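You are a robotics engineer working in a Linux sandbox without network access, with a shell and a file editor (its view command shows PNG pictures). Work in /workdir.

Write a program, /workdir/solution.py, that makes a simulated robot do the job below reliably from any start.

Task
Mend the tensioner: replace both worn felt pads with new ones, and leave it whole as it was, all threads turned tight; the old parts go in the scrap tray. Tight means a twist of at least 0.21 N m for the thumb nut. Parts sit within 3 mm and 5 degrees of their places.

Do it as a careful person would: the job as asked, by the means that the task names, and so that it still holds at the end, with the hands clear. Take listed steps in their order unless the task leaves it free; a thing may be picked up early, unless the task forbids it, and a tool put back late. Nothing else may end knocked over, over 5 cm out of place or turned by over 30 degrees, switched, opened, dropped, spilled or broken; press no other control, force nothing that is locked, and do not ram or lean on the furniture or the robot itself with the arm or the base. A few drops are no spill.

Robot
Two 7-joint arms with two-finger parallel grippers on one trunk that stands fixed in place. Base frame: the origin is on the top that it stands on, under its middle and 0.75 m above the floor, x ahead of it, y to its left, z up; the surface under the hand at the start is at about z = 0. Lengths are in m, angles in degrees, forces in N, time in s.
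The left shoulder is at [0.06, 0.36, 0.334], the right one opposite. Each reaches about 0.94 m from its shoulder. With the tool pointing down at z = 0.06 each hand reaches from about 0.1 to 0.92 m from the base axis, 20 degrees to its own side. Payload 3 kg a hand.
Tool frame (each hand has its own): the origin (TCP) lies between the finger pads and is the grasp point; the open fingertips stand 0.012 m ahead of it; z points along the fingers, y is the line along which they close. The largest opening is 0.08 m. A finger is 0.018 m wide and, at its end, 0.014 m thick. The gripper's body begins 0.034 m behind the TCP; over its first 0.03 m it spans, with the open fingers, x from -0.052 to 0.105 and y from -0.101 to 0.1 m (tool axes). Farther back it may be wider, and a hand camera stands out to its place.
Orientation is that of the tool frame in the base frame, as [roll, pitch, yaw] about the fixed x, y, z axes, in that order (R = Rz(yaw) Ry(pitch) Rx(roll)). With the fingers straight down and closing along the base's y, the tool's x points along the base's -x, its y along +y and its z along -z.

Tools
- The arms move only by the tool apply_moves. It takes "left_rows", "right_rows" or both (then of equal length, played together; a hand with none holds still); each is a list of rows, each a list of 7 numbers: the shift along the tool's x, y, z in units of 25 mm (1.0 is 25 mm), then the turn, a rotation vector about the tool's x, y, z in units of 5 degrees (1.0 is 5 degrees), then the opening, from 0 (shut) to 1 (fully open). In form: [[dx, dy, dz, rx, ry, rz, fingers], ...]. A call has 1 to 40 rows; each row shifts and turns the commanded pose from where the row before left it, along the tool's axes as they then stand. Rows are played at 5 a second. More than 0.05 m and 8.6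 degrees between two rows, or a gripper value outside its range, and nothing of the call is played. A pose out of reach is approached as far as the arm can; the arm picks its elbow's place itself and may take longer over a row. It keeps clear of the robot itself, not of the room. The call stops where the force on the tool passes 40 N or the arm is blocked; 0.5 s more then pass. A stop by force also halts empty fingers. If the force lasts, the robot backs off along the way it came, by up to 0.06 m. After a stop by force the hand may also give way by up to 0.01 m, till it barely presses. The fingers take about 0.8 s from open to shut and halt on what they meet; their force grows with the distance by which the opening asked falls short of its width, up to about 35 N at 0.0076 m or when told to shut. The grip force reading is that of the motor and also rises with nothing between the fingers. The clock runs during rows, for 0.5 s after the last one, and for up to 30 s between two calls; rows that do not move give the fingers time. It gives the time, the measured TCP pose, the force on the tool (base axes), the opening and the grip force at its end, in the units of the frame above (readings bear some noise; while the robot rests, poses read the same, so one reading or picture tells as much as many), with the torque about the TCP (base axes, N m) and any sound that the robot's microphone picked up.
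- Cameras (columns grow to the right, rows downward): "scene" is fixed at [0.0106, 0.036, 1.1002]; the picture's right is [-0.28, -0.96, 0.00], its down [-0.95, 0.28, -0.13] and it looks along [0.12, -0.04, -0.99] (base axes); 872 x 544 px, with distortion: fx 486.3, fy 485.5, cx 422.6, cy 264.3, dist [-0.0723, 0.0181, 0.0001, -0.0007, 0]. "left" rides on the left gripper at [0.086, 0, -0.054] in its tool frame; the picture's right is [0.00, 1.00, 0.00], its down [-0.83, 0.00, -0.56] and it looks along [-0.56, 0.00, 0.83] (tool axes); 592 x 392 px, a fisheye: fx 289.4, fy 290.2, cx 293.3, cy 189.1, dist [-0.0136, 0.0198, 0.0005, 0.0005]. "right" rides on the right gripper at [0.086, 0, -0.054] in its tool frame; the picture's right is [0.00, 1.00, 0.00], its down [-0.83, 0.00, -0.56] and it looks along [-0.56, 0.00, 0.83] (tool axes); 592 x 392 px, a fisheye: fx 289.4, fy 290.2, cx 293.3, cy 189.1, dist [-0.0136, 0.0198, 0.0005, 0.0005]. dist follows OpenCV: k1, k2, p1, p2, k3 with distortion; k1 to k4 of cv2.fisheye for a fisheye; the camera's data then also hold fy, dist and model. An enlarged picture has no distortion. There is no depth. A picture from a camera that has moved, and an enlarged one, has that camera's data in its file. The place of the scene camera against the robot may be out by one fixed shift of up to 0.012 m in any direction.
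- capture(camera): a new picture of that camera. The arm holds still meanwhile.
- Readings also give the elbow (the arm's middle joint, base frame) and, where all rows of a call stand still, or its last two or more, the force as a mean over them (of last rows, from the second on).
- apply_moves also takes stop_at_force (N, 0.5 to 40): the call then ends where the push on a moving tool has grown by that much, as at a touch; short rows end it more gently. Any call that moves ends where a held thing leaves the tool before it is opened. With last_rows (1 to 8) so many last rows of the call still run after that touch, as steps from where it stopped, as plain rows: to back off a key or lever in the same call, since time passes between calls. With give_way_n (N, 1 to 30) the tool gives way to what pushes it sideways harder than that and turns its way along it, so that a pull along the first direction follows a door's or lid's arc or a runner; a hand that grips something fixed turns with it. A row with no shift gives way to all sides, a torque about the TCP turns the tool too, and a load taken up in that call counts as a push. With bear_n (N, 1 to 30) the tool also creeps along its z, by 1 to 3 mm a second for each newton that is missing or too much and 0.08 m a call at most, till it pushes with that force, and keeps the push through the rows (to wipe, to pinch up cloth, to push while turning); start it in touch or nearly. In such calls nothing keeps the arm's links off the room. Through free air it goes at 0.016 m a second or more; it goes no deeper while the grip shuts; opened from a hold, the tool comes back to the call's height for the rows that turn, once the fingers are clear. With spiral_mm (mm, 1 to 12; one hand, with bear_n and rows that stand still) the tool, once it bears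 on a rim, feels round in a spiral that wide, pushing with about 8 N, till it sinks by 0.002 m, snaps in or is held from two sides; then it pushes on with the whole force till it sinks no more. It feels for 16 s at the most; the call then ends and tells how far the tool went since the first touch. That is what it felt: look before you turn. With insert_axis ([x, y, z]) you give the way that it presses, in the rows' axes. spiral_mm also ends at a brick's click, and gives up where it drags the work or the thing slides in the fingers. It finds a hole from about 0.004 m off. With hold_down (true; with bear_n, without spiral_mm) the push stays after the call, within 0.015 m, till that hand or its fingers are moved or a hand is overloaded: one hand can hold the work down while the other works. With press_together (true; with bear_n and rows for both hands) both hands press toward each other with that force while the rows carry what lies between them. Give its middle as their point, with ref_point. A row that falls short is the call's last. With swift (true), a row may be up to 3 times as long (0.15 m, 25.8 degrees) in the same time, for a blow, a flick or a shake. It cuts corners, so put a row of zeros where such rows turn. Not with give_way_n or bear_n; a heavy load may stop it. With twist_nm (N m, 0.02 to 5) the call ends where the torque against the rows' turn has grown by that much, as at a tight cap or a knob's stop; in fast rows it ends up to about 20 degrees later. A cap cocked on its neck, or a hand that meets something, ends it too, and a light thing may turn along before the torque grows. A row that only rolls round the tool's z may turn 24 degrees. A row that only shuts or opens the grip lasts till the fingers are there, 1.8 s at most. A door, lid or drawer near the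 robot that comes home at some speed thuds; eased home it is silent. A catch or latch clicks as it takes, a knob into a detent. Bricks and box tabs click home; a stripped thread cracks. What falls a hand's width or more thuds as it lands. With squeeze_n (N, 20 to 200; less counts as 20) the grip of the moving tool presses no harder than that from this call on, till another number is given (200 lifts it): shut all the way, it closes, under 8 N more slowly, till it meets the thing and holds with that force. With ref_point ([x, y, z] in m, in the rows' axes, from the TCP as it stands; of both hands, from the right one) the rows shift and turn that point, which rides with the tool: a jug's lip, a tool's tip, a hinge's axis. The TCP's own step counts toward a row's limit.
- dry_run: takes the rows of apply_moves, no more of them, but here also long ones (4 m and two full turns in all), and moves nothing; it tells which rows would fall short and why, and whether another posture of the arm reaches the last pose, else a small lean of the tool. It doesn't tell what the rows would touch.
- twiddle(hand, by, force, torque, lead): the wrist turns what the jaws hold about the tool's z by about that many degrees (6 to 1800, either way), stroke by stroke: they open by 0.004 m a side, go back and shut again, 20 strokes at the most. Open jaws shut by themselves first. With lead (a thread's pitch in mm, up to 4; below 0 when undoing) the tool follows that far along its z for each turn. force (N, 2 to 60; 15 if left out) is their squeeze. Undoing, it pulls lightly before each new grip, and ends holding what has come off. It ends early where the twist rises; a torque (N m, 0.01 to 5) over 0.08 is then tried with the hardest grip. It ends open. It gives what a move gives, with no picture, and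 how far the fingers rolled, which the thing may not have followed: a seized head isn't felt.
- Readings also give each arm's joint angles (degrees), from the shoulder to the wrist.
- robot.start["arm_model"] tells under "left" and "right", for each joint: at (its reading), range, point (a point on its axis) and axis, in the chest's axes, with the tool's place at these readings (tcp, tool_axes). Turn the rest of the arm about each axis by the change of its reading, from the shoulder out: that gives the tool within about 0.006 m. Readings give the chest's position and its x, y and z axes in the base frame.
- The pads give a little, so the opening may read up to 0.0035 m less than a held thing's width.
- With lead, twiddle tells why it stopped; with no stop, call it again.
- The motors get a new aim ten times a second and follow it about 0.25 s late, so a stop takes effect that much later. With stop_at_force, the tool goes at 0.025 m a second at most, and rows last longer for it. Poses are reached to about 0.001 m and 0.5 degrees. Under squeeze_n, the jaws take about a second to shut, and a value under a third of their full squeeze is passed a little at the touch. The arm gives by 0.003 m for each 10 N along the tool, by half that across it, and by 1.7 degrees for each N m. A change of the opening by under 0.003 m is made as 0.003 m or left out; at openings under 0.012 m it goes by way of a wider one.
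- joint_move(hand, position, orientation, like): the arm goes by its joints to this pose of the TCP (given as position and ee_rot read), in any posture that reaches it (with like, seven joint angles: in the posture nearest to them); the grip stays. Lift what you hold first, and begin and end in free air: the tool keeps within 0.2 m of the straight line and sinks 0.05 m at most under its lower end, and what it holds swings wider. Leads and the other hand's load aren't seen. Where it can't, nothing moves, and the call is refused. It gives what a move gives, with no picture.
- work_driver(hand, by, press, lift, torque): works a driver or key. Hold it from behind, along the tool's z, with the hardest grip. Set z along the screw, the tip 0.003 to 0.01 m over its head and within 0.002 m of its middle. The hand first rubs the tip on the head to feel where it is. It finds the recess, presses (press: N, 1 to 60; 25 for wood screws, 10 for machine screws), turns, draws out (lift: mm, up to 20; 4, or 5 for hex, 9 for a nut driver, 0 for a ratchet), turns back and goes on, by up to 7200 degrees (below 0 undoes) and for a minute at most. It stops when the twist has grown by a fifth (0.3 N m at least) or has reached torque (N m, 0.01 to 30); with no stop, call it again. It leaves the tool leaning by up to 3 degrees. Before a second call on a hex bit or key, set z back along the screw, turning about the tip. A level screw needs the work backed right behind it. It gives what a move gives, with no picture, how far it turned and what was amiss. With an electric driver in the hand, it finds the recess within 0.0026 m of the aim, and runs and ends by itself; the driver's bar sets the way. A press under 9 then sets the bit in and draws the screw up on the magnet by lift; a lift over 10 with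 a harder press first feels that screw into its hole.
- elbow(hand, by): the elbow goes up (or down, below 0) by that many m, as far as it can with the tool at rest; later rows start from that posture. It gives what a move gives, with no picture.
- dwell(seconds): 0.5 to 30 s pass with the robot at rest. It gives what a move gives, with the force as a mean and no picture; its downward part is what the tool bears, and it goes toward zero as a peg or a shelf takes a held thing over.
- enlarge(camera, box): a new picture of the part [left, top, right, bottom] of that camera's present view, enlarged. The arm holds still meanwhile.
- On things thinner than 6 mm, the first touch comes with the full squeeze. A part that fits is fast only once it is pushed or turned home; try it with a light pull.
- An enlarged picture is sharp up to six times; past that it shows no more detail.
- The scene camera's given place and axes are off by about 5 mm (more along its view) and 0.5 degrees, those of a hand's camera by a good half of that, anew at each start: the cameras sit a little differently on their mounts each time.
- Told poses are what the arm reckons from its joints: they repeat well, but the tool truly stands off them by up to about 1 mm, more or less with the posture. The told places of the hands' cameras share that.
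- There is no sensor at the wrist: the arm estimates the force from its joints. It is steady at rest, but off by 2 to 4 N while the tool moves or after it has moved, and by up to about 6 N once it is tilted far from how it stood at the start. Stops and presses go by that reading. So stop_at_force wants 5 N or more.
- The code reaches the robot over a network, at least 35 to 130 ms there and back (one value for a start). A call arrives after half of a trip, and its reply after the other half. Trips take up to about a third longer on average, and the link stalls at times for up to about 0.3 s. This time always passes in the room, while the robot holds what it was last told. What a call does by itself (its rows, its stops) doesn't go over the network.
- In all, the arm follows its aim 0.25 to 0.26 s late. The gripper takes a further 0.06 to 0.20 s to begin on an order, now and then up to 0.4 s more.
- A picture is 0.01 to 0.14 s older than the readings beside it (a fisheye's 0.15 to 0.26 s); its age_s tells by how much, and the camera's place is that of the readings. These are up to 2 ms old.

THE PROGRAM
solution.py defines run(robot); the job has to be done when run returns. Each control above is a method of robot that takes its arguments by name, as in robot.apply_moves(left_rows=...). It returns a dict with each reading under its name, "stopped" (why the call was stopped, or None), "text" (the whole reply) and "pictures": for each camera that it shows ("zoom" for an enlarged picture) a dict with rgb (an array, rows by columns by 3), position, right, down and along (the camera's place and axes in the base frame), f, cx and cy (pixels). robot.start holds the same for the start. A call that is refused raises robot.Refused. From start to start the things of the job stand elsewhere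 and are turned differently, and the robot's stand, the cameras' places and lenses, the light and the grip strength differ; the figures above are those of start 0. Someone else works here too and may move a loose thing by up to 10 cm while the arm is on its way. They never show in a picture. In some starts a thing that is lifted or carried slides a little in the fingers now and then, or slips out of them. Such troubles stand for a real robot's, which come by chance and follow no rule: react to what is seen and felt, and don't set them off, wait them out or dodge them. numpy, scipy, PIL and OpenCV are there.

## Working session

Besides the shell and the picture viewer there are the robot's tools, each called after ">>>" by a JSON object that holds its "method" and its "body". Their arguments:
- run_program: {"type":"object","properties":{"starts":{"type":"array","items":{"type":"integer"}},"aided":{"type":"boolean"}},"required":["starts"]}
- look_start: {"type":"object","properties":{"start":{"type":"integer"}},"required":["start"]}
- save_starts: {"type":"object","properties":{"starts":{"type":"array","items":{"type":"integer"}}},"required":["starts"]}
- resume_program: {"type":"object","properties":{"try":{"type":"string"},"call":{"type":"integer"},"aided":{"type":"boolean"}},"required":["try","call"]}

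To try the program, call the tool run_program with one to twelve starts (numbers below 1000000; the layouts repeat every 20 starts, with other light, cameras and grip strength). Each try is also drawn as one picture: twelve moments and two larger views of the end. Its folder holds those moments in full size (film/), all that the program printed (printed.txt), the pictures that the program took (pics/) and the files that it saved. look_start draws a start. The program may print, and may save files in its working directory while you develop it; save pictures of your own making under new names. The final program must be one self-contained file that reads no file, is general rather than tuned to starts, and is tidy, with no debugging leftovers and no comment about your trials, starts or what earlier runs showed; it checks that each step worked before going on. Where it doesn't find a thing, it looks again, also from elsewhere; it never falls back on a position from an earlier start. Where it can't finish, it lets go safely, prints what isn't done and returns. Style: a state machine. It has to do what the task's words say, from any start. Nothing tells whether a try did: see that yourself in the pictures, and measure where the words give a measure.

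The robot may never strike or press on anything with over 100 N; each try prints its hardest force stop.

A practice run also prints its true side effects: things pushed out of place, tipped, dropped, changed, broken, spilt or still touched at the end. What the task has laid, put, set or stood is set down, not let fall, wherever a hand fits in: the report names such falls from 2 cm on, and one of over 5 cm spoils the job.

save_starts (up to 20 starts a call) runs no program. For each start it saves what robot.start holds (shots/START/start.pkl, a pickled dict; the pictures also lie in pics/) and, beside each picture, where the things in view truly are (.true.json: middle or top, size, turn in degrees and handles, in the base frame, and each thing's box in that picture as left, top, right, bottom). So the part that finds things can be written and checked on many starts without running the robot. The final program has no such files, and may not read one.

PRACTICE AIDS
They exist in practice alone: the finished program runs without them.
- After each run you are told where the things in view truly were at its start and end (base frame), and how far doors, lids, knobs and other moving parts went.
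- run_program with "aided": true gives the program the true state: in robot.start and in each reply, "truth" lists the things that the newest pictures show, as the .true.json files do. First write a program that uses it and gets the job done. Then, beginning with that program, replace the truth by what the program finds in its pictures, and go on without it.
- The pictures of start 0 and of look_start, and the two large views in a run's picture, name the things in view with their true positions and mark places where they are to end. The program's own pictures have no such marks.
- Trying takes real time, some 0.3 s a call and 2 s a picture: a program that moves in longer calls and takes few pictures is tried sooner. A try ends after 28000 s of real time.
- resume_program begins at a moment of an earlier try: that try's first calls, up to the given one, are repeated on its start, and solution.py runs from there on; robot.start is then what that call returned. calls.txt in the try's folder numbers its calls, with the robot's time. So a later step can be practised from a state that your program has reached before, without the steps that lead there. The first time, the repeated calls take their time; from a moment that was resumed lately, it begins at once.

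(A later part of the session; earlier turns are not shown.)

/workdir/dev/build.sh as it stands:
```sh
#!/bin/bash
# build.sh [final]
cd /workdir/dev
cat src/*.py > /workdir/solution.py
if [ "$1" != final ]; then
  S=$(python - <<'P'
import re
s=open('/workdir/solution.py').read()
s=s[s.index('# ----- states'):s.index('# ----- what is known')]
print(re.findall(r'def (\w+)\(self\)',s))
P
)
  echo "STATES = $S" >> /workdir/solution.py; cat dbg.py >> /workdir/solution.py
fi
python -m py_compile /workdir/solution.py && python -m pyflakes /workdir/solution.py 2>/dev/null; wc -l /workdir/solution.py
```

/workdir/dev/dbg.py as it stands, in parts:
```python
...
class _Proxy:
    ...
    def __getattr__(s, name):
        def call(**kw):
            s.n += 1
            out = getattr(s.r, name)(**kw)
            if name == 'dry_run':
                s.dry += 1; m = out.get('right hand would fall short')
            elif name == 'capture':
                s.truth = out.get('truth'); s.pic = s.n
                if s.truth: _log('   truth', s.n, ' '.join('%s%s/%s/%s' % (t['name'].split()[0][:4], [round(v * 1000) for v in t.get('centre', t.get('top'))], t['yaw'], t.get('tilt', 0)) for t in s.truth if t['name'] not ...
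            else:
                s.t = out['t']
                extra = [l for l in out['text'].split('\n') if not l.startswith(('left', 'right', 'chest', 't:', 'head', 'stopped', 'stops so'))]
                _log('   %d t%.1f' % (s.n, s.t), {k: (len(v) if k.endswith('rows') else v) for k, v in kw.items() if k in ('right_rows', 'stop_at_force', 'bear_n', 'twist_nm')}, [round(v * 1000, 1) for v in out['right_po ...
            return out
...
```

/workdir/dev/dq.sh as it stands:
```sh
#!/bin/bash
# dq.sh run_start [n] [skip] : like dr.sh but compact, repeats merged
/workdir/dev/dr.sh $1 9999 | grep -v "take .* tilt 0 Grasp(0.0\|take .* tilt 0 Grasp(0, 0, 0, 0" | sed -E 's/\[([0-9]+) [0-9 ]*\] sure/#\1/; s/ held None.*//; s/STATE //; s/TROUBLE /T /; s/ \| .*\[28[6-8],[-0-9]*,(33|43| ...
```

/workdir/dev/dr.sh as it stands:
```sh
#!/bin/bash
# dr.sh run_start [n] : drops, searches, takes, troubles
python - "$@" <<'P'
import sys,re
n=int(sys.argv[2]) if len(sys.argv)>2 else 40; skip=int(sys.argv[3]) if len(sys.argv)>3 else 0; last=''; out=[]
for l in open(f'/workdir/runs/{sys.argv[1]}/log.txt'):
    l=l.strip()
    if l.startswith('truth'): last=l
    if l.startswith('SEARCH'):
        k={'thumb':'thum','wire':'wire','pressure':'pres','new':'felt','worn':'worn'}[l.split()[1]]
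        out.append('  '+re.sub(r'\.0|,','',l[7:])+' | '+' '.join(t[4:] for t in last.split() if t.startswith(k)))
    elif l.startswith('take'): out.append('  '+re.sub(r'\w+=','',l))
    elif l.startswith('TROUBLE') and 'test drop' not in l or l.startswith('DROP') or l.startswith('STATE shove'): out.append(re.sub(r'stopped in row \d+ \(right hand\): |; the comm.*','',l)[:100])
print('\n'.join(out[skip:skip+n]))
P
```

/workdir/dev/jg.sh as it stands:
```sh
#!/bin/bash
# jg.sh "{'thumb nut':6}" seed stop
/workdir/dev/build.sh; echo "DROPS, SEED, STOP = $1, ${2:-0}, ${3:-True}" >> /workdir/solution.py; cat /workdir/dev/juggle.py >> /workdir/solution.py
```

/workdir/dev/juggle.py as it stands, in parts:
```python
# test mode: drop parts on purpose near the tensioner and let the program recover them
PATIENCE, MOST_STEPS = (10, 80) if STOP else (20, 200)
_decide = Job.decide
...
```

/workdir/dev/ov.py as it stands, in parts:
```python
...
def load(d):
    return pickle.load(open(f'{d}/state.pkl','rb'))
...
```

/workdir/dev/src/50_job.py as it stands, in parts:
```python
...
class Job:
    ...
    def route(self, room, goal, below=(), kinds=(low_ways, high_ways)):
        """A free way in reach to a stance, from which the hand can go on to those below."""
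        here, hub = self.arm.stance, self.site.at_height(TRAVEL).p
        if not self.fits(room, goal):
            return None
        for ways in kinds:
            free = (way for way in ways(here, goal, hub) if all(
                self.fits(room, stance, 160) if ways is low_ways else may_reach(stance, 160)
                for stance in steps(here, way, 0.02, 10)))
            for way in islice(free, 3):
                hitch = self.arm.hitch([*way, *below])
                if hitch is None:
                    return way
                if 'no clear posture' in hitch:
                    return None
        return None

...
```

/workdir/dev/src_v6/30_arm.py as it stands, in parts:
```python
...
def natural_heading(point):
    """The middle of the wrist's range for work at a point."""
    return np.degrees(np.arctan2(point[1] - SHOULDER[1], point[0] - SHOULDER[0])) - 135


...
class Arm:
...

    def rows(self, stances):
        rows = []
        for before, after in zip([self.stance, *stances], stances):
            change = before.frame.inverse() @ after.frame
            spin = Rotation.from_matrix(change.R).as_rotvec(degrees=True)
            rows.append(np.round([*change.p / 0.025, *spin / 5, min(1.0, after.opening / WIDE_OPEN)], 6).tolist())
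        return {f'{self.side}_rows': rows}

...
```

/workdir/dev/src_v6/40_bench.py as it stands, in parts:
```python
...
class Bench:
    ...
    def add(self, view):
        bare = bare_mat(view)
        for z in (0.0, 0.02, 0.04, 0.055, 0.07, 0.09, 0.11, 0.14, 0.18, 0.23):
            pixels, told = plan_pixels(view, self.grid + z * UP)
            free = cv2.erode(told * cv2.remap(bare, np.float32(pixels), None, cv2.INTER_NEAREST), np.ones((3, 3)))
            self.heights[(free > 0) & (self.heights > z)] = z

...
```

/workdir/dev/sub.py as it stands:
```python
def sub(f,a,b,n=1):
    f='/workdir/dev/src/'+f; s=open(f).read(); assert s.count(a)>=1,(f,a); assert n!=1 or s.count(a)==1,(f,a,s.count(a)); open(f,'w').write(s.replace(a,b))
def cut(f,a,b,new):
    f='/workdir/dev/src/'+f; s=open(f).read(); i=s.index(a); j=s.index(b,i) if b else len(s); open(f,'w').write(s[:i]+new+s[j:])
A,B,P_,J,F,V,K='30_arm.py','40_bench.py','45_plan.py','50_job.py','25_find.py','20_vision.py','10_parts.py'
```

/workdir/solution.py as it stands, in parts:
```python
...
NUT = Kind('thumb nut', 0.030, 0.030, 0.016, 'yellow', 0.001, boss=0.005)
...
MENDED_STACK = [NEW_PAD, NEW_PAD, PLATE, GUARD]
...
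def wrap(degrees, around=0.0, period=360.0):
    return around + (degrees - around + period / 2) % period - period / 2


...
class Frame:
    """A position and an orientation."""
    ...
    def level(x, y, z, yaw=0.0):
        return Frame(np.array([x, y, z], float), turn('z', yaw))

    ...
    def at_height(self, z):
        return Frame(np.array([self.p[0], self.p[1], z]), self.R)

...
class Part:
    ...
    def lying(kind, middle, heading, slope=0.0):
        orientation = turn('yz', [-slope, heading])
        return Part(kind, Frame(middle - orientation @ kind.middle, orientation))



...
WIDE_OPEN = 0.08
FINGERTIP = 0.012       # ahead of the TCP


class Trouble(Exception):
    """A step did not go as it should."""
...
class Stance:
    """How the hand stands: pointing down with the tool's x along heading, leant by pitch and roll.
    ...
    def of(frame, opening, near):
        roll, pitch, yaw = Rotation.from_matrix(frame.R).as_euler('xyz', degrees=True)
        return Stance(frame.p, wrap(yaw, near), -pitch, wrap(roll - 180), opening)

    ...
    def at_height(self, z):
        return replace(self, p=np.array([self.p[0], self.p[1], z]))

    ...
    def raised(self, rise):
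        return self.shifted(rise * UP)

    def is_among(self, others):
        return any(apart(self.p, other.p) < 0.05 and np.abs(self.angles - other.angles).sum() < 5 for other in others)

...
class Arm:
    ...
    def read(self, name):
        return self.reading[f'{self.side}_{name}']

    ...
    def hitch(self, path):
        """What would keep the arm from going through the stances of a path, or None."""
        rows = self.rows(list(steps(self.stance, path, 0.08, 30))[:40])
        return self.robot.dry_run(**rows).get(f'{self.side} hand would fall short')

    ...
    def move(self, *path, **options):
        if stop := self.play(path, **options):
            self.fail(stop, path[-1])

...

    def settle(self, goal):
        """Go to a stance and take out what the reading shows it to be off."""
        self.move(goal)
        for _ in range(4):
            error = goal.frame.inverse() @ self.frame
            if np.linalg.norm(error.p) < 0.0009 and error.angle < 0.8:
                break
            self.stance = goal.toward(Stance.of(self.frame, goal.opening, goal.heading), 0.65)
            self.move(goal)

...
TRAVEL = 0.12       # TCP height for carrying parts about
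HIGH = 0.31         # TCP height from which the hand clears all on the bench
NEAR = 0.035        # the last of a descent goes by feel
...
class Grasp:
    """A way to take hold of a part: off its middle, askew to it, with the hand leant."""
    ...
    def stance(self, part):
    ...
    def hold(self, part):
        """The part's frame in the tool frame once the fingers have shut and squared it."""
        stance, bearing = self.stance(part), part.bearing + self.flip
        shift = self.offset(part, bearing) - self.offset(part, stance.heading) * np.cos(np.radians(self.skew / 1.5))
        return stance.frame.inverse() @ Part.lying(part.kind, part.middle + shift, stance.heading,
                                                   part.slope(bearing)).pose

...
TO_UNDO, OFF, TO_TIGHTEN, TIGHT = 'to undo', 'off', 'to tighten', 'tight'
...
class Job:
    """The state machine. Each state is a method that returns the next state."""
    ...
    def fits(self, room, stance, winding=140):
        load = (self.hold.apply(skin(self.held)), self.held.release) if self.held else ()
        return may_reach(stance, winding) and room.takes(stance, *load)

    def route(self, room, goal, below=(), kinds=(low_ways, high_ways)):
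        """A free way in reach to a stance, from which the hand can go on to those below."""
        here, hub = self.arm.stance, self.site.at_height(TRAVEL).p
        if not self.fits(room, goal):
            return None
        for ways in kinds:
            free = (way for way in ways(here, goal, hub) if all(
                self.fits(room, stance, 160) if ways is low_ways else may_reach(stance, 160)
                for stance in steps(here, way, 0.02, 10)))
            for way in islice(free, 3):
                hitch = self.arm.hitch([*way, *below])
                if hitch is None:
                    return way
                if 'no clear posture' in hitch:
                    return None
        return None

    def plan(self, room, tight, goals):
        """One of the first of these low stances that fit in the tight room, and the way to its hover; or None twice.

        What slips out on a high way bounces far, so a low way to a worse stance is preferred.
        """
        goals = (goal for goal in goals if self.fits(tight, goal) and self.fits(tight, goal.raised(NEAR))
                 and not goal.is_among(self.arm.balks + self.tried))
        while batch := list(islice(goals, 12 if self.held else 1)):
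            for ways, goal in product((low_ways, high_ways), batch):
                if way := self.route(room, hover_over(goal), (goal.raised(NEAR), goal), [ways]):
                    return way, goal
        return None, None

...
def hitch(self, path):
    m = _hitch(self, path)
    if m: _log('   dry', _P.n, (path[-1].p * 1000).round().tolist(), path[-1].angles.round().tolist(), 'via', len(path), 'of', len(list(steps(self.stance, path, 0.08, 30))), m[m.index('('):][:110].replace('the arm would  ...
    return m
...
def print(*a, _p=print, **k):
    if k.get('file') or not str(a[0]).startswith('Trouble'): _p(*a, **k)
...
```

```bash
cd /workdir/dev/src; python - <<'E'
exec(open('../sub.py').read())
sub(A,"FINGERTIP = 0.012       # ahead of the TCP\n","FINGERTIP = 0.012       # ahead of the TCP\nUSUAL_POSTURE = [35, -10, 25, 130, 0, 60, -30]\n")
sub(A,'''    def settle(self, goal):''','''    def straighten(self, goal):
        """If the arm is contorted, rise and go by its joints to a stance in the usual posture. Returns whether it did."""
        if np.abs(self.read('joint angles')[:5:2]).max() < 110:
            return False
        rises = (self.stance.at_height(max(z, self.height)) for z in (0.31, 0.25, 0.19))
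        if not (up := next((rise for rise in rises if self.hitch([rise]) is None), None)):
            return False
        self.move(up)
        self.reading = self.robot.joint_move(hand=self.side, position=goal.p.tolist(), like=USUAL_POSTURE,
                                             orientation=[180.0, 0.0, wrap(goal.heading)])
        self.stance = Stance.of(self.frame, up.opening, goal.heading)
        if self.reading['stopped']:
            raise Trouble(self.reading['stopped'])
        return True

    def settle(self, goal):''')
sub(J,'''        here, hub = self.arm.stance, self.site.at_height(TRAVEL).p
        if not self.fits(room, goal):
''','''        here, hub, hitch = self.arm.stance, self.site.at_height(TRAVEL).p, None
        if not self.fits(room, goal):
''')
sub(J,'''                if 'no clear posture' in hitch:
                    return None
        return None
''','''                if 'no clear posture' in hitch:
                    return None
        if hitch and self.arm.straighten(Stance(hub, -90).at_height(HIGH)):
            return self.route(room, goal, below, kinds)
        return None
''')
sub(J,'''        goals = (goal for goal in goals if self.fits(tight, goal) and self.fits(tight, goal.raised(NEAR))
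                 and not goal.is_among(self.arm.balks + self.tried))
''','''        goals = islice((goal for goal in goals if self.fits(tight, goal) and self.fits(tight, goal.raised(NEAR))
                        and not goal.is_among(self.arm.balks + self.tried)), 72)
''')
E
cd ..; ./build.sh; python - <<'E' >> ../solution.py
import pickle
S=pickle.load(open('/workdir/runs/058_start1013/state.pkl','rb'))
print(f'''
_init=Job.__init__
def init(self, robot):
    _init(self, robot)
    self.arm.stance=Stance.of(self.arm.frame,0.0,-180)
    self.mount,self.mat=np.array({S['mount'].tolist()}),np.array({[float(x) for x in S['mat']]})
    self.site=Frame.level(.287,.08,.064,-90); self.tray=Frame.level(.307,-.21,.028,-90)
    self.bench.heights=np.load('/workdir/dev/h1013.npy') if _os.path.exists('/workdir/dev/h1013.npy') else np.array({S['heights'].round(3).tolist()})
    self.stack=list(MENDED_STACK); self.nuts=[TIGHT,OFF]; self.half_turns=[12,-1]
    self.scrap=[Frame.level(.02,0,-.014,90),Frame.level(-.02,0,-.014,90)]
    self.held=NUT; self.hold=Grasp(0,0,-25,270,-0.002).hold(Part.lying(NUT,np.array([.219,-.042,.008]),-90,180))
    self.resume=self.decide
    self.make_room=self.set_aside
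Job.__init__=init
''')
E
wc -c ../solution.py; grep -n "class Bench" -A12 src/40_bench.py; sed -n 607,611p ../runs/058_start1013/calls.txt | cut -c1-100
```

```text
2171 /workdir/solution.py
563603 ../solution.py
88:class Bench:
89-    """How tall things on the bench can be at most: space through which the mat was seen is free."""
90-    CELL = 0.005
91-
92-    def __init__(self):
93-        self.grid = ground_grid(0.0, self.CELL)
94-        self.heights = np.full(self.grid.shape[:2], TALL, np.float32)
95-
96-    def add(self, view):
97-        bare = bare_mat(view)
98-        for z in (0.0, 0.02, 0.04, 0.055, 0.07, 0.09, 0.11, 0.14, 0.18, 0.23):
99-            pixels, told = plan_pixels(view, self.grid + z * UP)
100-            free = cv2.erode(told * cv2.remap(bare, np.float32(pixels), None, cv2.INTER_NEAREST), np.ones((3, 3)))
607 978.2 s apply_moves
608 979.9 s apply_moves
609 981.5 s apply_moves
610 984.8 s dry_run
611 985.0 s dry_run
```

>>> {"method": "resume_program", "body": {"try": "058_start1013", "call": 609, "aided": true}}

```text
start 1013: the program ran to its end; ended at 1940 s after 5456 calls; force stops 0; side effects: none; picture: runs/059_start1013/film.png
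truly, at the start (base frame, m): felt pad middle [0.232, 0.227, 0.005], turned -18.0 degrees; felt pad middle [0.175, -0.013, 0.005], turned 21.0 degrees; pressure plate middle [0.287, 0.08, 0.052], turned -90.0 degrees; wire guard middle [0.287, 0.08, 0.06], turned -90.0 degrees; thumb nut middle [0.287, 0.112, 0.072], turned -90.0 degrees; thumb nut middle [0.287, 0.048, 0.072], turned -90.0 degrees; worn felt pad middle [0.287, 0.08, 0.033], turned -90.0 degrees; worn felt pad middle [0.287, 0.08, 0.043], turned -90.0 degrees; scrap tray top [0.307, -0.21, 0.004], turned -90.0 degrees; leaflet middle [0.56, 0.108, 0.133], turned -71.0 degrees; scrap tray middle [0.307, -0.21, 0.014], turned -90.0 degrees
truly, at the end (base frame, m): felt pad middle [0.286, 0.08, 0.033], turned -90.0 degrees; felt pad middle [0.287, 0.081, 0.043], turned 90.0 degrees; pressure plate middle [0.286, 0.08, 0.052], turned -90.0 degrees; wire guard middle [0.286, 0.08, 0.06], turned -90.0 degrees; thumb nut middle [0.187, -0.041, 0.008], turned -135.0 degrees; thumb nut middle [0.287, 0.048, 0.072], turned -111.0 degrees; worn felt pad middle [0.305, -0.233, 0.009], turned 0.0 degrees; worn felt pad middle [0.319, -0.189, 0.009], turned 0.0 degrees; scrap tray top [0.307, -0.21, 0.004], turned -90.0 degrees; scrap tray middle [0.307, -0.21, 0.014], turned -90.0 degrees; leaflet middle [0.56, 0.108, 0.133], turned -71.0 degrees
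Not finished. On the studs: new pad, new pad, pressure plate, wire guard; thumb nuts: tight and off; worn pads in the tray: 2 of 2.
```

```bash
cd /workdir; grep -v "truth\|  see" runs/059_start1013/log.txt | head -14 | cut -c1-230; grep -c joint_move runs/059_start1013/calls.txt; grep "   dry" runs/059_start1013/log.txt | head -230 | cut -d'(' -f2- | cut -c1-50 | sed -E 's/[0-9]\.[0-9]+ m.*//' | sort | uniq -c | sort -rn | head -5
```

```text
STATE set_aside call 0 t0 held thumb nut ['new', 'new', 'pressure', 'wire'] ['tight', 'off'] [12, -1] loose [] dry 0 cpu1
  hold False thumb nut (7.0 0.0 -14.1|180.0 25.0 180.0)
   dry 1 [125.0, 138.0, 19.0] [-15.0, 50.0, 0.0] via 4 of 12 (row 5: joint 5, 6 at its end (1 is at the shoulder); short by 0.013 m and 11.0 degrees; another posture of th
   dry 2 [125.0, 138.0, 19.0] [-15.0, 50.0, 0.0] via 5 of 18 (row 4: joint 5, 6 at its end (1 is at the shoulder); short by 0.002 m and 7.0 degrees; another posture of the
   dry 3 [125.0, 138.0, 19.0] [-15.0, 50.0, 0.0] via 4 of 14 (row 5: joint 6, 7 at its end (1 is at the shoulder); short by 0.009 m and 8.0 degrees; another posture of the
   dry 4 [187.0, -42.0, 310.0] [-180.0, -25.0, 0.0] via 1 of 3 (row 2: joint 5, 6 at its end (1 is at the shoulder); short by 0.064 m and 0.0 degrees; another posture of the
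   dry 5 [187.0, -42.0, 250.0] [-180.0, -25.0, 0.0] via 1 of 2 (row 2: joint 5, 6 at its end (1 is at the shoulder); short by 0.065 m and 0.0 degrees; another posture of the
   dry 6 [187.0, -42.0, 190.0] [-180.0, -25.0, 0.0] via 1 of 1 (row 1: joint 5, 6 at its end (1 is at the shoulder); short by 0.007 m and 0.0 degrees; another posture of the
   dry 7 [124.0, 150.0, 19.0] [0.0, 50.0, 0.0] via 4 of 12 (row 5: joint 5, 6, 7 at its end (1 is at the shoulder); short by 0.014 m and 13.0 degrees; no clear posture r
   dry 8 [125.0, 123.0, 19.0] [-15.0, 50.0, 0.0] via 4 of 12 (row 5: joint 5, 6 at its end (1 is at the shoulder); short by 0.01 m and 8.0 degrees; another posture of the 
   dry 9 [125.0, 123.0, 19.0] [-15.0, 50.0, 0.0] via 5 of 18 (row 4: joint 5, 6 at its end (1 is at the shoulder); short by 0.002 m and 7.0 degrees; another posture of the
   dry 10 [125.0, 123.0, 19.0] [-15.0, 50.0, 0.0] via 4 of 14 (row 5: joint 6, 7 at its end (1 is at the shoulder); short by 0.009 m and 8.0 degrees; another posture of the
   dry 11 [187.0, -42.0, 310.0] [-180.0, -25.0, 0.0] via 1 of 3 (row 2: joint 5, 6 at its end (1 is at the shoulder); short by 0.064 m and 0.0 degrees; another posture of the
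   dry 12 [187.0, -42.0, 250.0] [-180.0, -25.0, 0.0] via 1 of 2 (row 2: joint 5, 6 at its end (1 is at the shoulder); short by 0.065 m and 0.0 degrees; another posture of the
1
    150 row 2: joint 5, 6 at its end (1 is at the shoulder
     43 row 1: joint 5, 6 at its end (1 is at the shoulder
     14 row 3: joint 5, 6 at its end (1 is at the shoulder
     10 row 5: joint 5, 6 at its end (1 is at the shoulder
      8 row 4: joint 5, 6 at its end (1 is at the shoulder
```

```bash
cd /workdir/dev/src; python - <<'E'
exec(open('../sub.py').read())
sub(A,'''        rises = (self.stance.at_height(max(z, self.height)) for z in (0.31, 0.25, 0.19))
''','''        leans = (self.stance, replace(self.stance, pitch=0.0, roll=0.0))
        rises = (lean.at_height(max(z, self.height)) for z in (0.31, 0.22, 0.17) for lean in leans)
''')
E
cd ..; sed -n '/^_init=Job/,$p' ../solution.py > /tmp/h1013.py; ./build.sh; cat /tmp/h1013.py >> ../solution.py; echo "PATIENCE=2" >> ../solution.py
```

```text
2172 /workdir/solution.py
```

>>> {"method": "resume_program", "body": {"try": "058_start1013", "call": 609, "aided": true}}

```text
start 1013: the program ran to its end; ended at 1218 s after 1385 calls; force stops 0; side effects: none; picture: runs/060_start1013/film.png
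truly, at the start (base frame, m): felt pad middle [0.232, 0.227, 0.005], turned -18.0 degrees; felt pad middle [0.175, -0.013, 0.005], turned 21.0 degrees; pressure plate middle [0.287, 0.08, 0.052], turned -90.0 degrees; wire guard middle [0.287, 0.08, 0.06], turned -90.0 degrees; thumb nut middle [0.287, 0.112, 0.072], turned -90.0 degrees; thumb nut middle [0.287, 0.048, 0.072], turned -90.0 degrees; worn felt pad middle [0.287, 0.08, 0.033], turned -90.0 degrees; worn felt pad middle [0.287, 0.08, 0.043], turned -90.0 degrees; scrap tray top [0.307, -0.21, 0.004], turned -90.0 degrees; leaflet middle [0.56, 0.108, 0.133], turned -71.0 degrees; scrap tray middle [0.307, -0.21, 0.014], turned -90.0 degrees
truly, at the end (base frame, m): felt pad middle [0.286, 0.08, 0.033], turned -90.0 degrees; felt pad middle [0.287, 0.081, 0.043], turned 90.0 degrees; pressure plate middle [0.286, 0.08, 0.052], turned -90.0 degrees; wire guard middle [0.286, 0.08, 0.06], turned -90.0 degrees; thumb nut middle [0.206, -0.006, 0.008], turned -46.0 degrees; thumb nut middle [0.287, 0.048, 0.072], turned -111.0 degrees; worn felt pad middle [0.305, -0.233, 0.009], turned 0.0 degrees; worn felt pad middle [0.319, -0.189, 0.009], turned 0.0 degrees; scrap tray top [0.307, -0.21, 0.004], turned -90.0 degrees; scrap tray middle [0.307, -0.21, 0.014], turned -90.0 degrees; leaflet middle [0.56, 0.108, 0.133], turned -71.0 degrees
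Not finished. On the studs: new pad, new pad, pressure plate, wire guard; thumb nuts: tight and off; worn pads in the tray: 2 of 2.
```

```bash
cd /workdir; grep -v "truth\|  see\|   dry" runs/060_start1013/log.txt | head -24 | cut -c1-230;  grep "   dry" runs/060_start1013/log.txt | head -260 | tail -240 | sed -E 's/dry [0-9]+ \[[^]]*\]//; s/via.*\(row [0-9]+//; s/[0-9]\.[0-9]+ m and [0-9.]+//' | cut -c1-130| sort | uniq -c | sort -rn | head -8
```

```text
STATE set_aside call 0 t0 held thumb nut ['new', 'new', 'pressure', 'wire'] ['tight', 'off'] [12, -1] loose [] dry 0 cpu1
  hold False thumb nut (7.0 0.0 -14.1|180.0 25.0 180.0)
   9 t987.1 {'right_rows': 2} [186.4, -41.9, 169.7] [-179.9, 25.1, 180.0] F [-0.8, 1.8, 0.0] Mz -0.05 op 0.0281 40.7 J [137, 14, -49, 140, 153, -33, -69]  
TROUBLE set_aside 10 it found no way there; nothing moved
STATE recover call 10 t987 held thumb nut ['new', 'new', 'pressure', 'wire'] ['tight', 'off'] [12, -1] loose [] dry 8 cpu4
   11 t988.0 {'right_rows': 1} [186.7, -41.8, 169.6] [-179.9, 25.1, 180.0] F [-0.8, 1.8, 0.1] Mz -0.05 op 0.0281 41.4 J [137, 14, -49, 140, 153, -33, -69]  
   14 t989.4 {'right_rows': 2, 'stop_at_force': 10} [186.7, -42.4, 168.4] [179.4, 15.4, 179.9] F [-1.6, 0.0, 0.1] Mz 0.04 op 0.0281 40.9 J [123, 10, -43, 138, 165, -32, -87]  
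   17 t990.6 {'right_rows': 2, 'stop_at_force': 10} [186.9, -42.3, 169.6] [179.9, 15.1, -165.3] F [-2.7, 2.2, 0.9] Mz -0.09 op 0.0281 41.3 J [120, 7, -40, 140, 160, -30, -98]  
   20 t991.9 {'right_rows': 1, 'stop_at_force': 10} [191.1, -33.1, 169.5] [180.0, 15.1, -165.3] F [-3.3, 2.0, 1.2] Mz -0.16 op 0.0281 41.2 J [118, 8, -39, 138, 163, -30, -101]  
   23 t993.5 {'right_rows': 1, 'stop_at_force': 10} [190.7, -33.4, 168.1] [179.8, 9.2, -165.0] F [-0.6, 0.9, 1.3] Mz 0.1 op 0.0281 41.3 J [71, 8, 6, 136, 164, -33, -106]  
   26 t994.8 {'right_rows': 2, 'stop_at_force': 10} [190.3, -33.3, 169.3] [179.8, 9.3, -150.3] F [-0.6, 1.0, -0.8] Mz 0.03 op 0.0281 41.1 J [63, 6, 12, 137, 165, -31, -122]  
   29 t996.0 {'right_rows': 1, 'stop_at_force': 10} [194.3, -23.8, 169.3] [179.8, 9.2, -150.3] F [-2.4, 1.2, 0.0] Mz -0.13 op 0.0281 40.6 J [63, 8, 12, 135, 164, -32, -122]  
   32 t997.1 {'right_rows': 1, 'stop_at_force': 10} [194.6, -23.9, 168.3] [180.0, 8.1, -149.8] F [-1.3, 1.2, 0.2] Mz 0.07 op 0.0281 41.1 J [58, 8, 17, 135, 165, -32, -123]  
   35 t998.3 {'right_rows': 2, 'stop_at_force': 10} [194.6, -23.8, 169.1] [-179.7, 7.8, -135.3] F [-1.1, 1.5, -0.7] Mz -0.12 op 0.0281 41.0 J [46, 8, 28, 135, 165, -32, -138]  
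   38 t999.5 {'right_rows': 1, 'stop_at_force': 10} [197.7, -14.8, 169.3] [-179.7, 7.8, -135.3] F [-1.8, 1.2, -1.1] Mz -0.2 op 0.0281 41.0 J [47, 10, 28, 133, 164, -32, -137]  
   41 t1000.6 {'right_rows': 1, 'stop_at_force': 10} [197.7, -14.6, 168.0] [-179.5, 7.3, -135.0] F [-2.0, 1.1, 0.7] Mz -0.05 op 0.0281 40.8 J [47, 10, 28, 133, 164, -33, -138]  
   42 t1001.4 {'right_rows': 1, 'stop_at_force': 10} [197.1, -15.5, 166.7] [-180.0, 7.2, -135.0] F [-1.9, 0.7, 0.7] Mz 0.03 op 0.0281 41.3 J [46, 10, 28, 133, 164, -32, -139]  
   45 t1002.6 {'right_rows': 2, 'stop_at_force': 10} [197.9, -15.8, 167.5] [-178.8, 6.9, -120.0] F [-1.2, 0.8, 0.9] Mz 0.11 op 0.0281 40.9 J [41, 10, 32, 133, 164, -32, -154]  
   48 t1004.6 {'right_rows': 1, 'stop_at_force': 10} [201.0, -6.0, 167.4] [-178.8, 7.3, -120.1] F [-1.9, -0.6, 0.4] Mz 0.04 op 0.0281 40.3 J [42, 12, 32, 132, 163, -33, -153]  
   49 t1006.1 {'right_rows': 1, 'stop_at_force': 10} [201.1, -6.8, 166.7] [-178.8, 7.3, -120.1] F [-1.3, 0.0, 0.3] Mz 0.17 op 0.0281 41.4 J [42, 12, 32, 132, 163, -33, -153]  
   50 t1007.0 {'right_rows': 1, 'stop_at_force': 10} [201.0, -6.8, 166.7] [-178.8, 7.3, -120.1] F [-1.4, -0.2, 0.2] Mz 0.16 op 0.0281 41.2 J [42, 12, 32, 132, 163, -33, -153]  
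   51 t1007.8 {'right_rows': 1, 'stop_at_force': 10} [200.6, -7.7, 165.5] [-179.3, 6.8, -119.6] F [-1.9, -0.4, 0.1] Mz 0.05 op 0.0281 41.4 J [41, 12, 33, 131, 164, -33, -154]  
   54 t1008.8 {'right_rows': 1, 'stop_at_force': 10} [200.7, -7.8, 164.0] [-179.3, 6.8, -119.6] F [-2.3, -0.1, -0.1] Mz -0.03 op 0.0281 40.5 J [41, 12, 33, 132, 164, -33, -154]  
   55 t1009.6 {'right_rows': 1, 'stop_at_force': 10} [200.7, -7.8, 164.1] [-179.3, 6.8, -119.6] F [-2.3, -0.1, -0.2] Mz -0.03 op 0.0281 40.7 J [41, 12, 33, 132, 164, -33, -154]  
     82     [-90.0, -7.0, 1.0] : joint 5, 6 at its end (1 is at the shoulder); short by  degrees; another posture of the
     80     [-90.0, 0.0, 0.0] : joint 5, 6 at its end (1 is at the shoulder); short by  degrees; another posture of the
     13     [-255.0, 50.0, 0.0] : joint 5, 6 at its end (1 is at the shoulder); short by  degrees; another posture of the
     12     [0.0, 50.0, 0.0] : joint 5, 6 at its end (1 is at the shoulder); short by  degrees; no clear posture reach
     11     [-90.0, 50.0, 0.0] : joint 5, 6 at its end (1 is at the shoulder); short by  degrees; another posture of the
     11     [-15.0, 50.0, 0.0] : joint 5, 6 at its end (1 is at the shoulder); short by  degrees; another posture of the
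      9     [-270.0, 50.0, 0.0] : joint 5, 6 at its end (1 is at the shoulder); short by  degrees; another posture of the
      5     [-255.0, 50.0, 0.0] : joint 5, 6 at its end (1 is at the shoulder); short by  degrees; another posture of th
```

```bash
cd /workdir/dev; cat fk.py | head -30; cat > t_fk.py <<'E'
import pickle,glob,numpy as np
from scipy.spatial.transform import Rotation as Ro
M=pickle.load(open(sorted(glob.glob('/workdir/shots/*/start.pkl'))[0],'rb'))['arm_model']['right']
def fk(q):
    p,R=np.array(M['tcp']),np.array(M['tool_axes']).T
    for i in range(6,-1,-1):
        r=Ro.from_rotvec(np.array(M['axis'][i])*(q[i]-M['at'][i]),degrees=True).as_matrix(); c=np.array(M['point'][i])
        p,R=c+r@(p-c),r@R
    return p+[0,0,.334],R
if __name__=='__main__':
  q0=np.array([137,14,-49,140,153,-33,-69.])
  for q1 in ([35,-10,25,130,0,60,-30],[35,-20,10,105,0,80,-30]):
    for t in np.linspace(0,1,9):
        p,R=fk(q0+t*(np.array(q1)-q0)); print(t,p.round(3),R[:,2].round(2),R[:,0].round(2))
E
python t_fk.py
```

```text
import numpy as np
from scipy.spatial.transform import Rotation as Ro
M={'at': [-3.89, -7.38, -1.02, 136.13, -0.18, 51.26, -4.82], 'point': [[0.06, 0.36, 0.0], [0.06, 0.36, 0.0], [0.0195, 0.3572, 0.3134], [0.101, 0.3643, 0.324], [0.4509, 0.3939, 0.148], [0.4509, 0.3939, 0.148], [0.5385, 0.4012, 0.041]], 'axis': [[0.0, 0.0, -1.0], [-0.0678, 0.9977, 0.0], [0.1282, 0.0087, -0.9917], [-0.0855, 0.9963, -0.0023], [-0.7772, -0.0652, 0.6259], [-0.0836, 0.9965, 0.0001], [0.0002, -0.0001, 1.0]], 'tcp': [0.5385, 0.4012, -0.059], 'tool_axes': [[-1.0, 0.0004, 0.0002], [0.0004, 1.0, 0.0001], [-0.0002, 0.0001, -1.0]]}
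def fk(q):
    R=np.eye(3);t=np.zeros(3);pts=[]
    for a,p,ax,qq in zip(M['at'],M['point'],M['axis'],q):
        pts.append(R@p+t+[0,0,.334])
        r=Ro.from_rotvec(np.array(ax)*np.radians(qq-a)).as_matrix(); t=t+R@(np.array(p)-r@p); R=R@r
    return R@M['tcp']+t+[0,0,.334], Ro.from_matrix(R@np.array(M['tool_axes']).T).as_euler('xyz',degrees=True),pts
if __name__=='__main__':
    for q in ([60,-8,-60,70,0,115,0],[60,-8,-60,35,0,140,0],[60,-12,-60,30,0,145,0],[60,-8,-60,40,0,135,0]):
        p,e,pts=fk(q); print(q,p.round(3),e.round(1),pts[3].round(2),pts[5].round(2))
0.0 [ 0.183 -0.042  0.17 ] [ 0.42  0.   -0.91] [-0.91 -0.02 -0.42]
0.125 [0.228 0.028 0.177] [ 0.4   0.26 -0.88] [-0.89 -0.15 -0.44]
0.25 [0.252 0.095 0.198] [ 0.29  0.48 -0.83] [-0.84 -0.29 -0.46]
0.375 [0.258 0.149 0.231] [ 0.13  0.62 -0.77] [-0.76 -0.44 -0.48]
0.5 [0.253 0.181 0.267] [-0.04  0.66 -0.75] [-0.62 -0.6  -0.5 ]
0.625 [0.246 0.186 0.296] [-0.17  0.6  -0.78] [-0.44 -0.76 -0.48]
0.75 [0.248 0.166 0.311] [-0.2   0.45 -0.87] [-0.24 -0.88 -0.4 ]
0.875 [0.267 0.122 0.317] [-0.12  0.23 -0.97] [-0.07 -0.97 -0.22]
1.0 [0.307 0.061 0.324] [ 0.06 -0.05 -1.  ] [-0.01 -1.    0.05]
0.0 [ 0.183 -0.042  0.17 ] [ 0.42  0.   -0.91] [-0.91 -0.02 -0.42]
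0.125 [0.237 0.059 0.197] [ 0.38  0.35 -0.86] [-0.9  -0.1  -0.43]
0.25 [0.276 0.147 0.257] [ 0.26  0.63 -0.73] [-0.86 -0.19 -0.47]
0.375 [0.3   0.204 0.339] [ 0.1  0.8 -0.6] [-0.78 -0.31 -0.54]
0.5 [0.313 0.224 0.424] [-0.07  0.85 -0.53] [-0.64 -0.44 -0.63]
0.625 [0.322 0.207 0.492] [-0.17  0.8  -0.58] [-0.45 -0.58 -0.68]
0.75 [0.336 0.16  0.535] [-0.15  0.67 -0.73] [-0.26 -0.73 -0.63]
0.875 [0.363 0.087 0.563] [ 0.    0.46 -0.89] [-0.16 -0.88 -0.45]
1.0 [ 0.395 -0.01   0.595] [ 0.22  0.14 -0.97] [-0.24 -0.95 -0.19]
```

```bash
cd /workdir; cat > solution.py <<'E'
import numpy as np
from scipy.spatial.transform import Rotation as Ro
E
python - <<'E' >> solution.py
import pickle,glob
M=pickle.load(open(sorted(glob.glob('/workdir/shots/*/start.pkl'))[0],'rb'))['arm_model']['right']
print('M=',M)
E
cat >> solution.py <<'E'
def fk(q):
    p,R=np.array(M['tcp']),np.array(M['tool_axes']).T
    for i in range(6,-1,-1):
        r=Ro.from_rotvec(np.array(M['axis'][i])*(q[i]-M['at'][i]),degrees=True).as_matrix(); c=np.array(M['point'][i])
        p,R=c+r@(p-c),r@R
    return p+[0,0,.334],R
def run(robot):
    print('model' , 'arm_model' in robot.start)
    r=robot.start
    def jm(**k):
        nonlocal r
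        try:
            r=robot.joint_move(hand='right',**k); print('ok',r['t'],r['right_position'],r['right_ee_rot'],r['right_joint angles'],r['right_elbow'],r['stopped'])
            return True
        except robot.Refused as e: print('refused',str(e)[:150]); return False
    U=np.array([35,-10,25,130,0,60,-30.])
    print(r['right_joint angles'],r['right_elbow'])
    q0=np.array(r['right_joint angles'])
    for t in (.25,.5,.75,1):
        q=q0+t*(U-q0); p,R=fk(q)
        print(t,q.round(),p.round(3)); jm(position=p.tolist(),orientation=Ro.from_matrix(R).as_euler('xyz',degrees=True).tolist(),like=q.tolist())
E
```

```text
(no output)
```

>>> {"method": "resume_program", "body": {"try": "058_start1013", "call": 609, "aided": true}}

```text
start 1013: the program ran to its end; ended at 988 s after 4 calls; force stops 0; side effects: wt nut0 is still touched; picture: runs/061_start1013/film.png
truly, at the start (base frame, m): felt pad middle [0.232, 0.227, 0.005], turned -18.0 degrees; felt pad middle [0.175, -0.013, 0.005], turned 21.0 degrees; pressure plate middle [0.287, 0.08, 0.052], turned -90.0 degrees; wire guard middle [0.287, 0.08, 0.06], turned -90.0 degrees; thumb nut middle [0.287, 0.112, 0.072], turned -90.0 degrees; thumb nut middle [0.287, 0.048, 0.072], turned -90.0 degrees; worn felt pad middle [0.287, 0.08, 0.033], turned -90.0 degrees; worn felt pad middle [0.287, 0.08, 0.043], turned -90.0 degrees; scrap tray top [0.307, -0.21, 0.004], turned -90.0 degrees; leaflet middle [0.56, 0.108, 0.133], turned -71.0 degrees; scrap tray middle [0.307, -0.21, 0.014], turned -90.0 degrees
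truly, at the end (base frame, m): felt pad middle [0.286, 0.08, 0.033], turned -90.0 degrees; felt pad middle [0.287, 0.081, 0.043], turned 90.0 degrees; pressure plate middle [0.286, 0.08, 0.052], turned -90.0 degrees; wire guard middle [0.286, 0.08, 0.06], turned -90.0 degrees; thumb nut middle [0.307, 0.055, 0.314], turned -45.0 degrees; thumb nut middle [0.287, 0.048, 0.072], turned -111.0 degrees; worn felt pad middle [0.305, -0.233, 0.009], turned 0.0 degrees; worn felt pad middle [0.319, -0.189, 0.009], turned 0.0 degrees; scrap tray top [0.307, -0.21, 0.004], turned -90.0 degrees; leaflet middle [0.56, 0.108, 0.133], turned -71.0 degrees; scrap tray middle [0.307, -0.21, 0.014], turned -90.0 degrees
model True
[96.4, 16.0, -3.1, 144.0, 129.4, -32.0, -40.2] [0.0459, -0.1942, 0.6151]
0.25 [ 81.  10.   4. 140.  97.  -9. -38.] [0.219 0.108 0.167]
ok 983.1 [0.2193, 0.1072, 0.1673] [157.7, 20.6, -161.3] [80.3, 9.5, 4.5, 140.1, 98.8, -9.0, -39.4] [0.0761, -0.2269, 0.6319] None
0.5 [ 66.   3.  11. 137.  65.  14. -35.] [0.22  0.181 0.244]
ok 984.9 [0.2207, 0.1806, 0.2443] [151.4, 23.4, -135.0] [74.8, 2.9, 1.8, 137.0, 65.8, 14.2, -35.7] [0.0828, -0.2639, 0.6449] None
0.75 [ 50.  -4.  18. 134.  32.  37. -33.] [0.236 0.16  0.293]
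ok 986.5 [0.236, 0.1593, 0.2929] [164.1, 19.1, -105.6] [55.9, -3.4, 12.5, 133.6, 32.1, 36.7, -32.4] [0.0799, -0.2988, 0.6538] None
1 [ 35. -10.  25. 130.   0.  60. -30.] [0.307 0.061 0.324]
ok 988.1 [0.3075, 0.0605, 0.3242] [-176.6, -2.8, -90.4] [36.7, -10.0, 23.3, 130.2, -0.5, 59.8, -29.7] [0.056, -0.3218, 0.6581] None
```

```bash
cd /workdir/dev; python - <<'E'
from t_fk import *
import re,os
s=pickle.load(open(sorted(glob.glob('/workdir/shots/*/start.pkl'))[0],'rb')); print([k for k in s if 'chest' in k])
Q=set()
for d in sorted(glob.glob('/workdir/runs/0[345][0-9]_start*')):
    if not os.path.exists(d+'/log.txt'): continue
    for l in open(d+'/log.txt'):
        m=re.match(r'   (\d+) t.* J \[([^]]*)\]',l)
        if m:
            j=tuple(int(x)//6*6 for x in m[2].split(','))
            if max(abs(j[0]),abs(j[2]),abs(j[4]))>110: Q.add(j)
Q=[np.array(q,float)+3 for q in Q]; Q=[q for q in Q if fk(q)[0][2]>.11]; print(len(Q), sum(abs(q[4])>110 for q in Q))
pts=np.array([[0,0,.012],[.105,.1,-.034],[.105,-.1,-.034],[-.052,.1,-.034],[-.052,-.1,-.034]])
for U in ([35,-10,25,130,0,60,-30],[35,-15,20,120,0,70,-30],[35,-25,20,120,0,80,-30],[35,-30,20,125,0,85,-30]):
    A=[]
    for q in Q:
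        F=[fk(x) for x in np.linspace(q,U,13)]; P=np.array([f[0] for f in F]); B=np.array([f[0]+pts@f[1].T for f in F])
        A.append([P[:,2].min()-min(P[0,2],.2),B[...,2].min(),(B[...,0]-np.maximum(0,B[...,2]-.03)*.7).max(),P[:,1].max(),abs(q[4])>110])
    A=np.array(A); print(U,fk(np.array(U))[0].round(2))
    for nm,g in (('J5',A[:,4]>0),('other',A[:,4]==0)): print('  ',nm,'sink',np.percentile(A[g,0],[0,2,10]).round(3),'low',np.percentile(A[g,1],[0,2,10]).round(3),'x',np.percentile(A[g,2],[90,98,100]).round(2),'y',A[g,3].max().round(2))
E
```

```text
['chest position', 'chest axes']
863 13
[35, -10, 25, 130, 0, 60, -30] [0.31 0.06 0.32]
   J5 sink [-0.004 -0.003 -0.001] low [0.082 0.086 0.099] x [0.5  0.52 0.52] y 0.19
   other sink [-0.114 -0.034 -0.003] low [0.03  0.094 0.101] x [0.38 0.45 0.56] y 0.42
[35, -15, 20, 120, 0, 70, -30] [0.34 0.05 0.43]
   J5 sink [-0.001 -0.     0.   ] low [0.082 0.086 0.1  ] x [0.51 0.52 0.52] y 0.21
   other sink [-0.081 -0.024 -0.001] low [0.065 0.095 0.101] x [0.38 0.46 0.56] y 0.42
[35, -25, 20, 120, 0, 80, -30] [0.3  0.01 0.49]
   J5 sink [-0. -0.  0.] low [0.082 0.086 0.101] x [0.5  0.52 0.52] y 0.21
   other sink [-0.061 -0.03  -0.005] low [0.072 0.092 0.101] x [0.38 0.46 0.56] y 0.41
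[35, -30, 20, 125, 0, 85, -30] [ 0.28 -0.03  0.48]
   J5 sink [-0.002 -0.001  0.   ] low [0.082 0.086 0.101] x [0.5  0.52 0.52] y 0.2
   other sink [-0.066 -0.038 -0.011] low [0.061 0.088 0.101] x [0.38 0.45 0.56] y 0.41
```

```bash
cd /workdir/dev/src; python - <<'E'
exec(open('../sub.py').read())
s=open(A).read()
a=s.index("    def straighten(self, goal):"); b=s.index("    def settle(self, goal):")
s=s[:a]+'''    def straighten(self):
        """Take a contorted arm by its joints back to the usual posture, unless the hand would sink on the way.

        Returns whether it moved.
        """
        postures = np.linspace(self.read('joint angles'), USUAL_POSTURE, 6)
        frames = [self.frame_at(joints) for joints in postures]
        contorted = (np.abs(postures[0, :5:2]) > [155, 155, 110]).any()
        if not contorted or min(frame.p[2] for frame in frames) < 0.11:
            return False
        for joints, frame in zip(postures[1:], frames[1:]):
            angles = Rotation.from_matrix(frame.R).as_euler('xyz', degrees=True)
            self.reading = self.robot.joint_move(hand=self.side, position=frame.p.tolist(),
                                                 orientation=angles.tolist(), like=joints.tolist())
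            stop = self.reading['stopped']
            self.stance = Stance.of(self.frame if stop else frame, self.stance.opening, natural_heading(frame.p))
            if stop:
                raise Trouble(stop)
        return True

'''+s[b:]
open(A,'w').write(s)
sub(A,"USUAL_POSTURE = [35, -10, 25, 130, 0, 60, -30]","USUAL_POSTURE = [35, -25, 20, 120, 0, 80, -30]")
sub(A,'''    def rows(self, stances):''','''    def frame_at(self, joints):
        """The tool's frame at these joint angles."""
        start = self.robot.start
        model, chain = start['arm_model'][self.side], Frame(np.array(start['chest position']), np.eye(3))
        for angle, at, point, axis in zip(joints, model['at'], model['point'], model['axis']):
            spin = Rotation.from_rotvec((angle - at) * np.array(axis), degrees=True).as_matrix()
            chain = chain @ Frame(point - spin @ point, spin)
        return chain @ Frame(np.array(model['tcp']), np.array(model['tool_axes']).T)

    def rows(self, stances):''')
sub(J,"self.arm.straighten(Stance(hub, -90).at_height(HIGH))","self.arm.straighten()")
sub(J,'''        """A free way in reach to a stance, from which the hand can go on to those below."""''','''        """A free way in reach to a stance, from which the hand can go on to those below.

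        If the arm's posture stands in the way, it is straightened first.
        """''')
E
cd ..; ./build.sh; cat /tmp/h1013.py >> ../solution.py; echo "PATIENCE=3" >> ../solution.py
```

```text
2188 /workdir/solution.py
```

>>> {"method": "resume_program", "body": {"try": "058_start1013", "call": 609, "aided": true}}

```text
start 1013: the program ran to its end; ended at 1250 s after 187 calls; force stops 0; side effects: none; picture: runs/062_start1013/film.png
truly, at the start (base frame, m): felt pad middle [0.232, 0.227, 0.005], turned -18.0 degrees; felt pad middle [0.175, -0.013, 0.005], turned 21.0 degrees; pressure plate middle [0.287, 0.08, 0.052], turned -90.0 degrees; wire guard middle [0.287, 0.08, 0.06], turned -90.0 degrees; thumb nut middle [0.287, 0.112, 0.072], turned -90.0 degrees; thumb nut middle [0.287, 0.048, 0.072], turned -90.0 degrees; worn felt pad middle [0.287, 0.08, 0.033], turned -90.0 degrees; worn felt pad middle [0.287, 0.08, 0.043], turned -90.0 degrees; scrap tray top [0.307, -0.21, 0.004], turned -90.0 degrees; leaflet middle [0.56, 0.108, 0.133], turned -71.0 degrees; scrap tray middle [0.307, -0.21, 0.014], turned -90.0 degrees
truly, at the end (base frame, m): felt pad middle [0.286, 0.08, 0.033], turned -90.0 degrees; felt pad middle [0.287, 0.081, 0.043], turned 90.0 degrees; pressure plate middle [0.286, 0.08, 0.052], turned -90.0 degrees; wire guard middle [0.286, 0.08, 0.06], turned -90.0 degrees; thumb nut middle [0.287, 0.112, 0.072], turned 38.0 degrees; thumb nut middle [0.287, 0.048, 0.072], turned -111.0 degrees; worn felt pad middle [0.305, -0.233, 0.009], turned 0.0 degrees; worn felt pad middle [0.319, -0.189, 0.009], turned 0.0 degrees; scrap tray top [0.307, -0.21, 0.004], turned -90.0 degrees; scrap tray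 middle [0.307, -0.21, 0.014], turned -90.0 degrees
A thumb nut is tight, at 0.58 N m.
The tensioner is mended.
```

```bash
cd /workdir; for s in 1017 1018 1005; do echo == $s; dev/dq.sh 058_start$s 16; done; grep -n "TROUBLE" runs/058_start1018/log.txt runs/058_start1017/log.txt | cut -c1-100
```

```text
== 1017
  wire guard #348 0.65 [137 58 4] tilt 179 bearing 90 | [137,57,4]/-90.0/0
  take wire guard tilt 0 Grasp(0, 0, 10, 0, 0, 0.016)
T fetch 424 the held thing left the tool
  thumb nut #433 0.62 [209 -47 8] tilt 5 bearing -41 | [209,-49,8]/76.0/0 [194,90,8]/75.0/0
== 1018
  take new pad tilt 0 Grasp(0, 0, 10, 0, 0, 0.016)
== 1005
T set_aside 124 the held thing left the tool
  wire guard #133 0.68 [408 229 4] tilt 179 bearing -89 | [408,228,4]/-89.0/0
runs/058_start1017/log.txt:551:TROUBLE fetch 424 stopped in row 5 (right hand): the held thing left 
```

```bash
cd /workdir/dev; python - <<'E'
s=open('dbg.py').read()
s=s.replace("            s.n += 1\n","            s.n += 1\n            if s.n > 3500: raise RuntimeError('too many calls')\n")
open('dbg.py','w').write(s)
E
./jg.sh "{'thumb nut':3,'wire guard':1,'pressure plate':1,'worn pad':1,'new pad':1}" 21 False; sed -i 's/^PATIENCE, MOST_STEPS = (10, 80) if STOP else (20, 200)/PATIENCE, MOST_STEPS = 28, 260/' ../solution.py
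```

```text
2189 /workdir/solution.py
```

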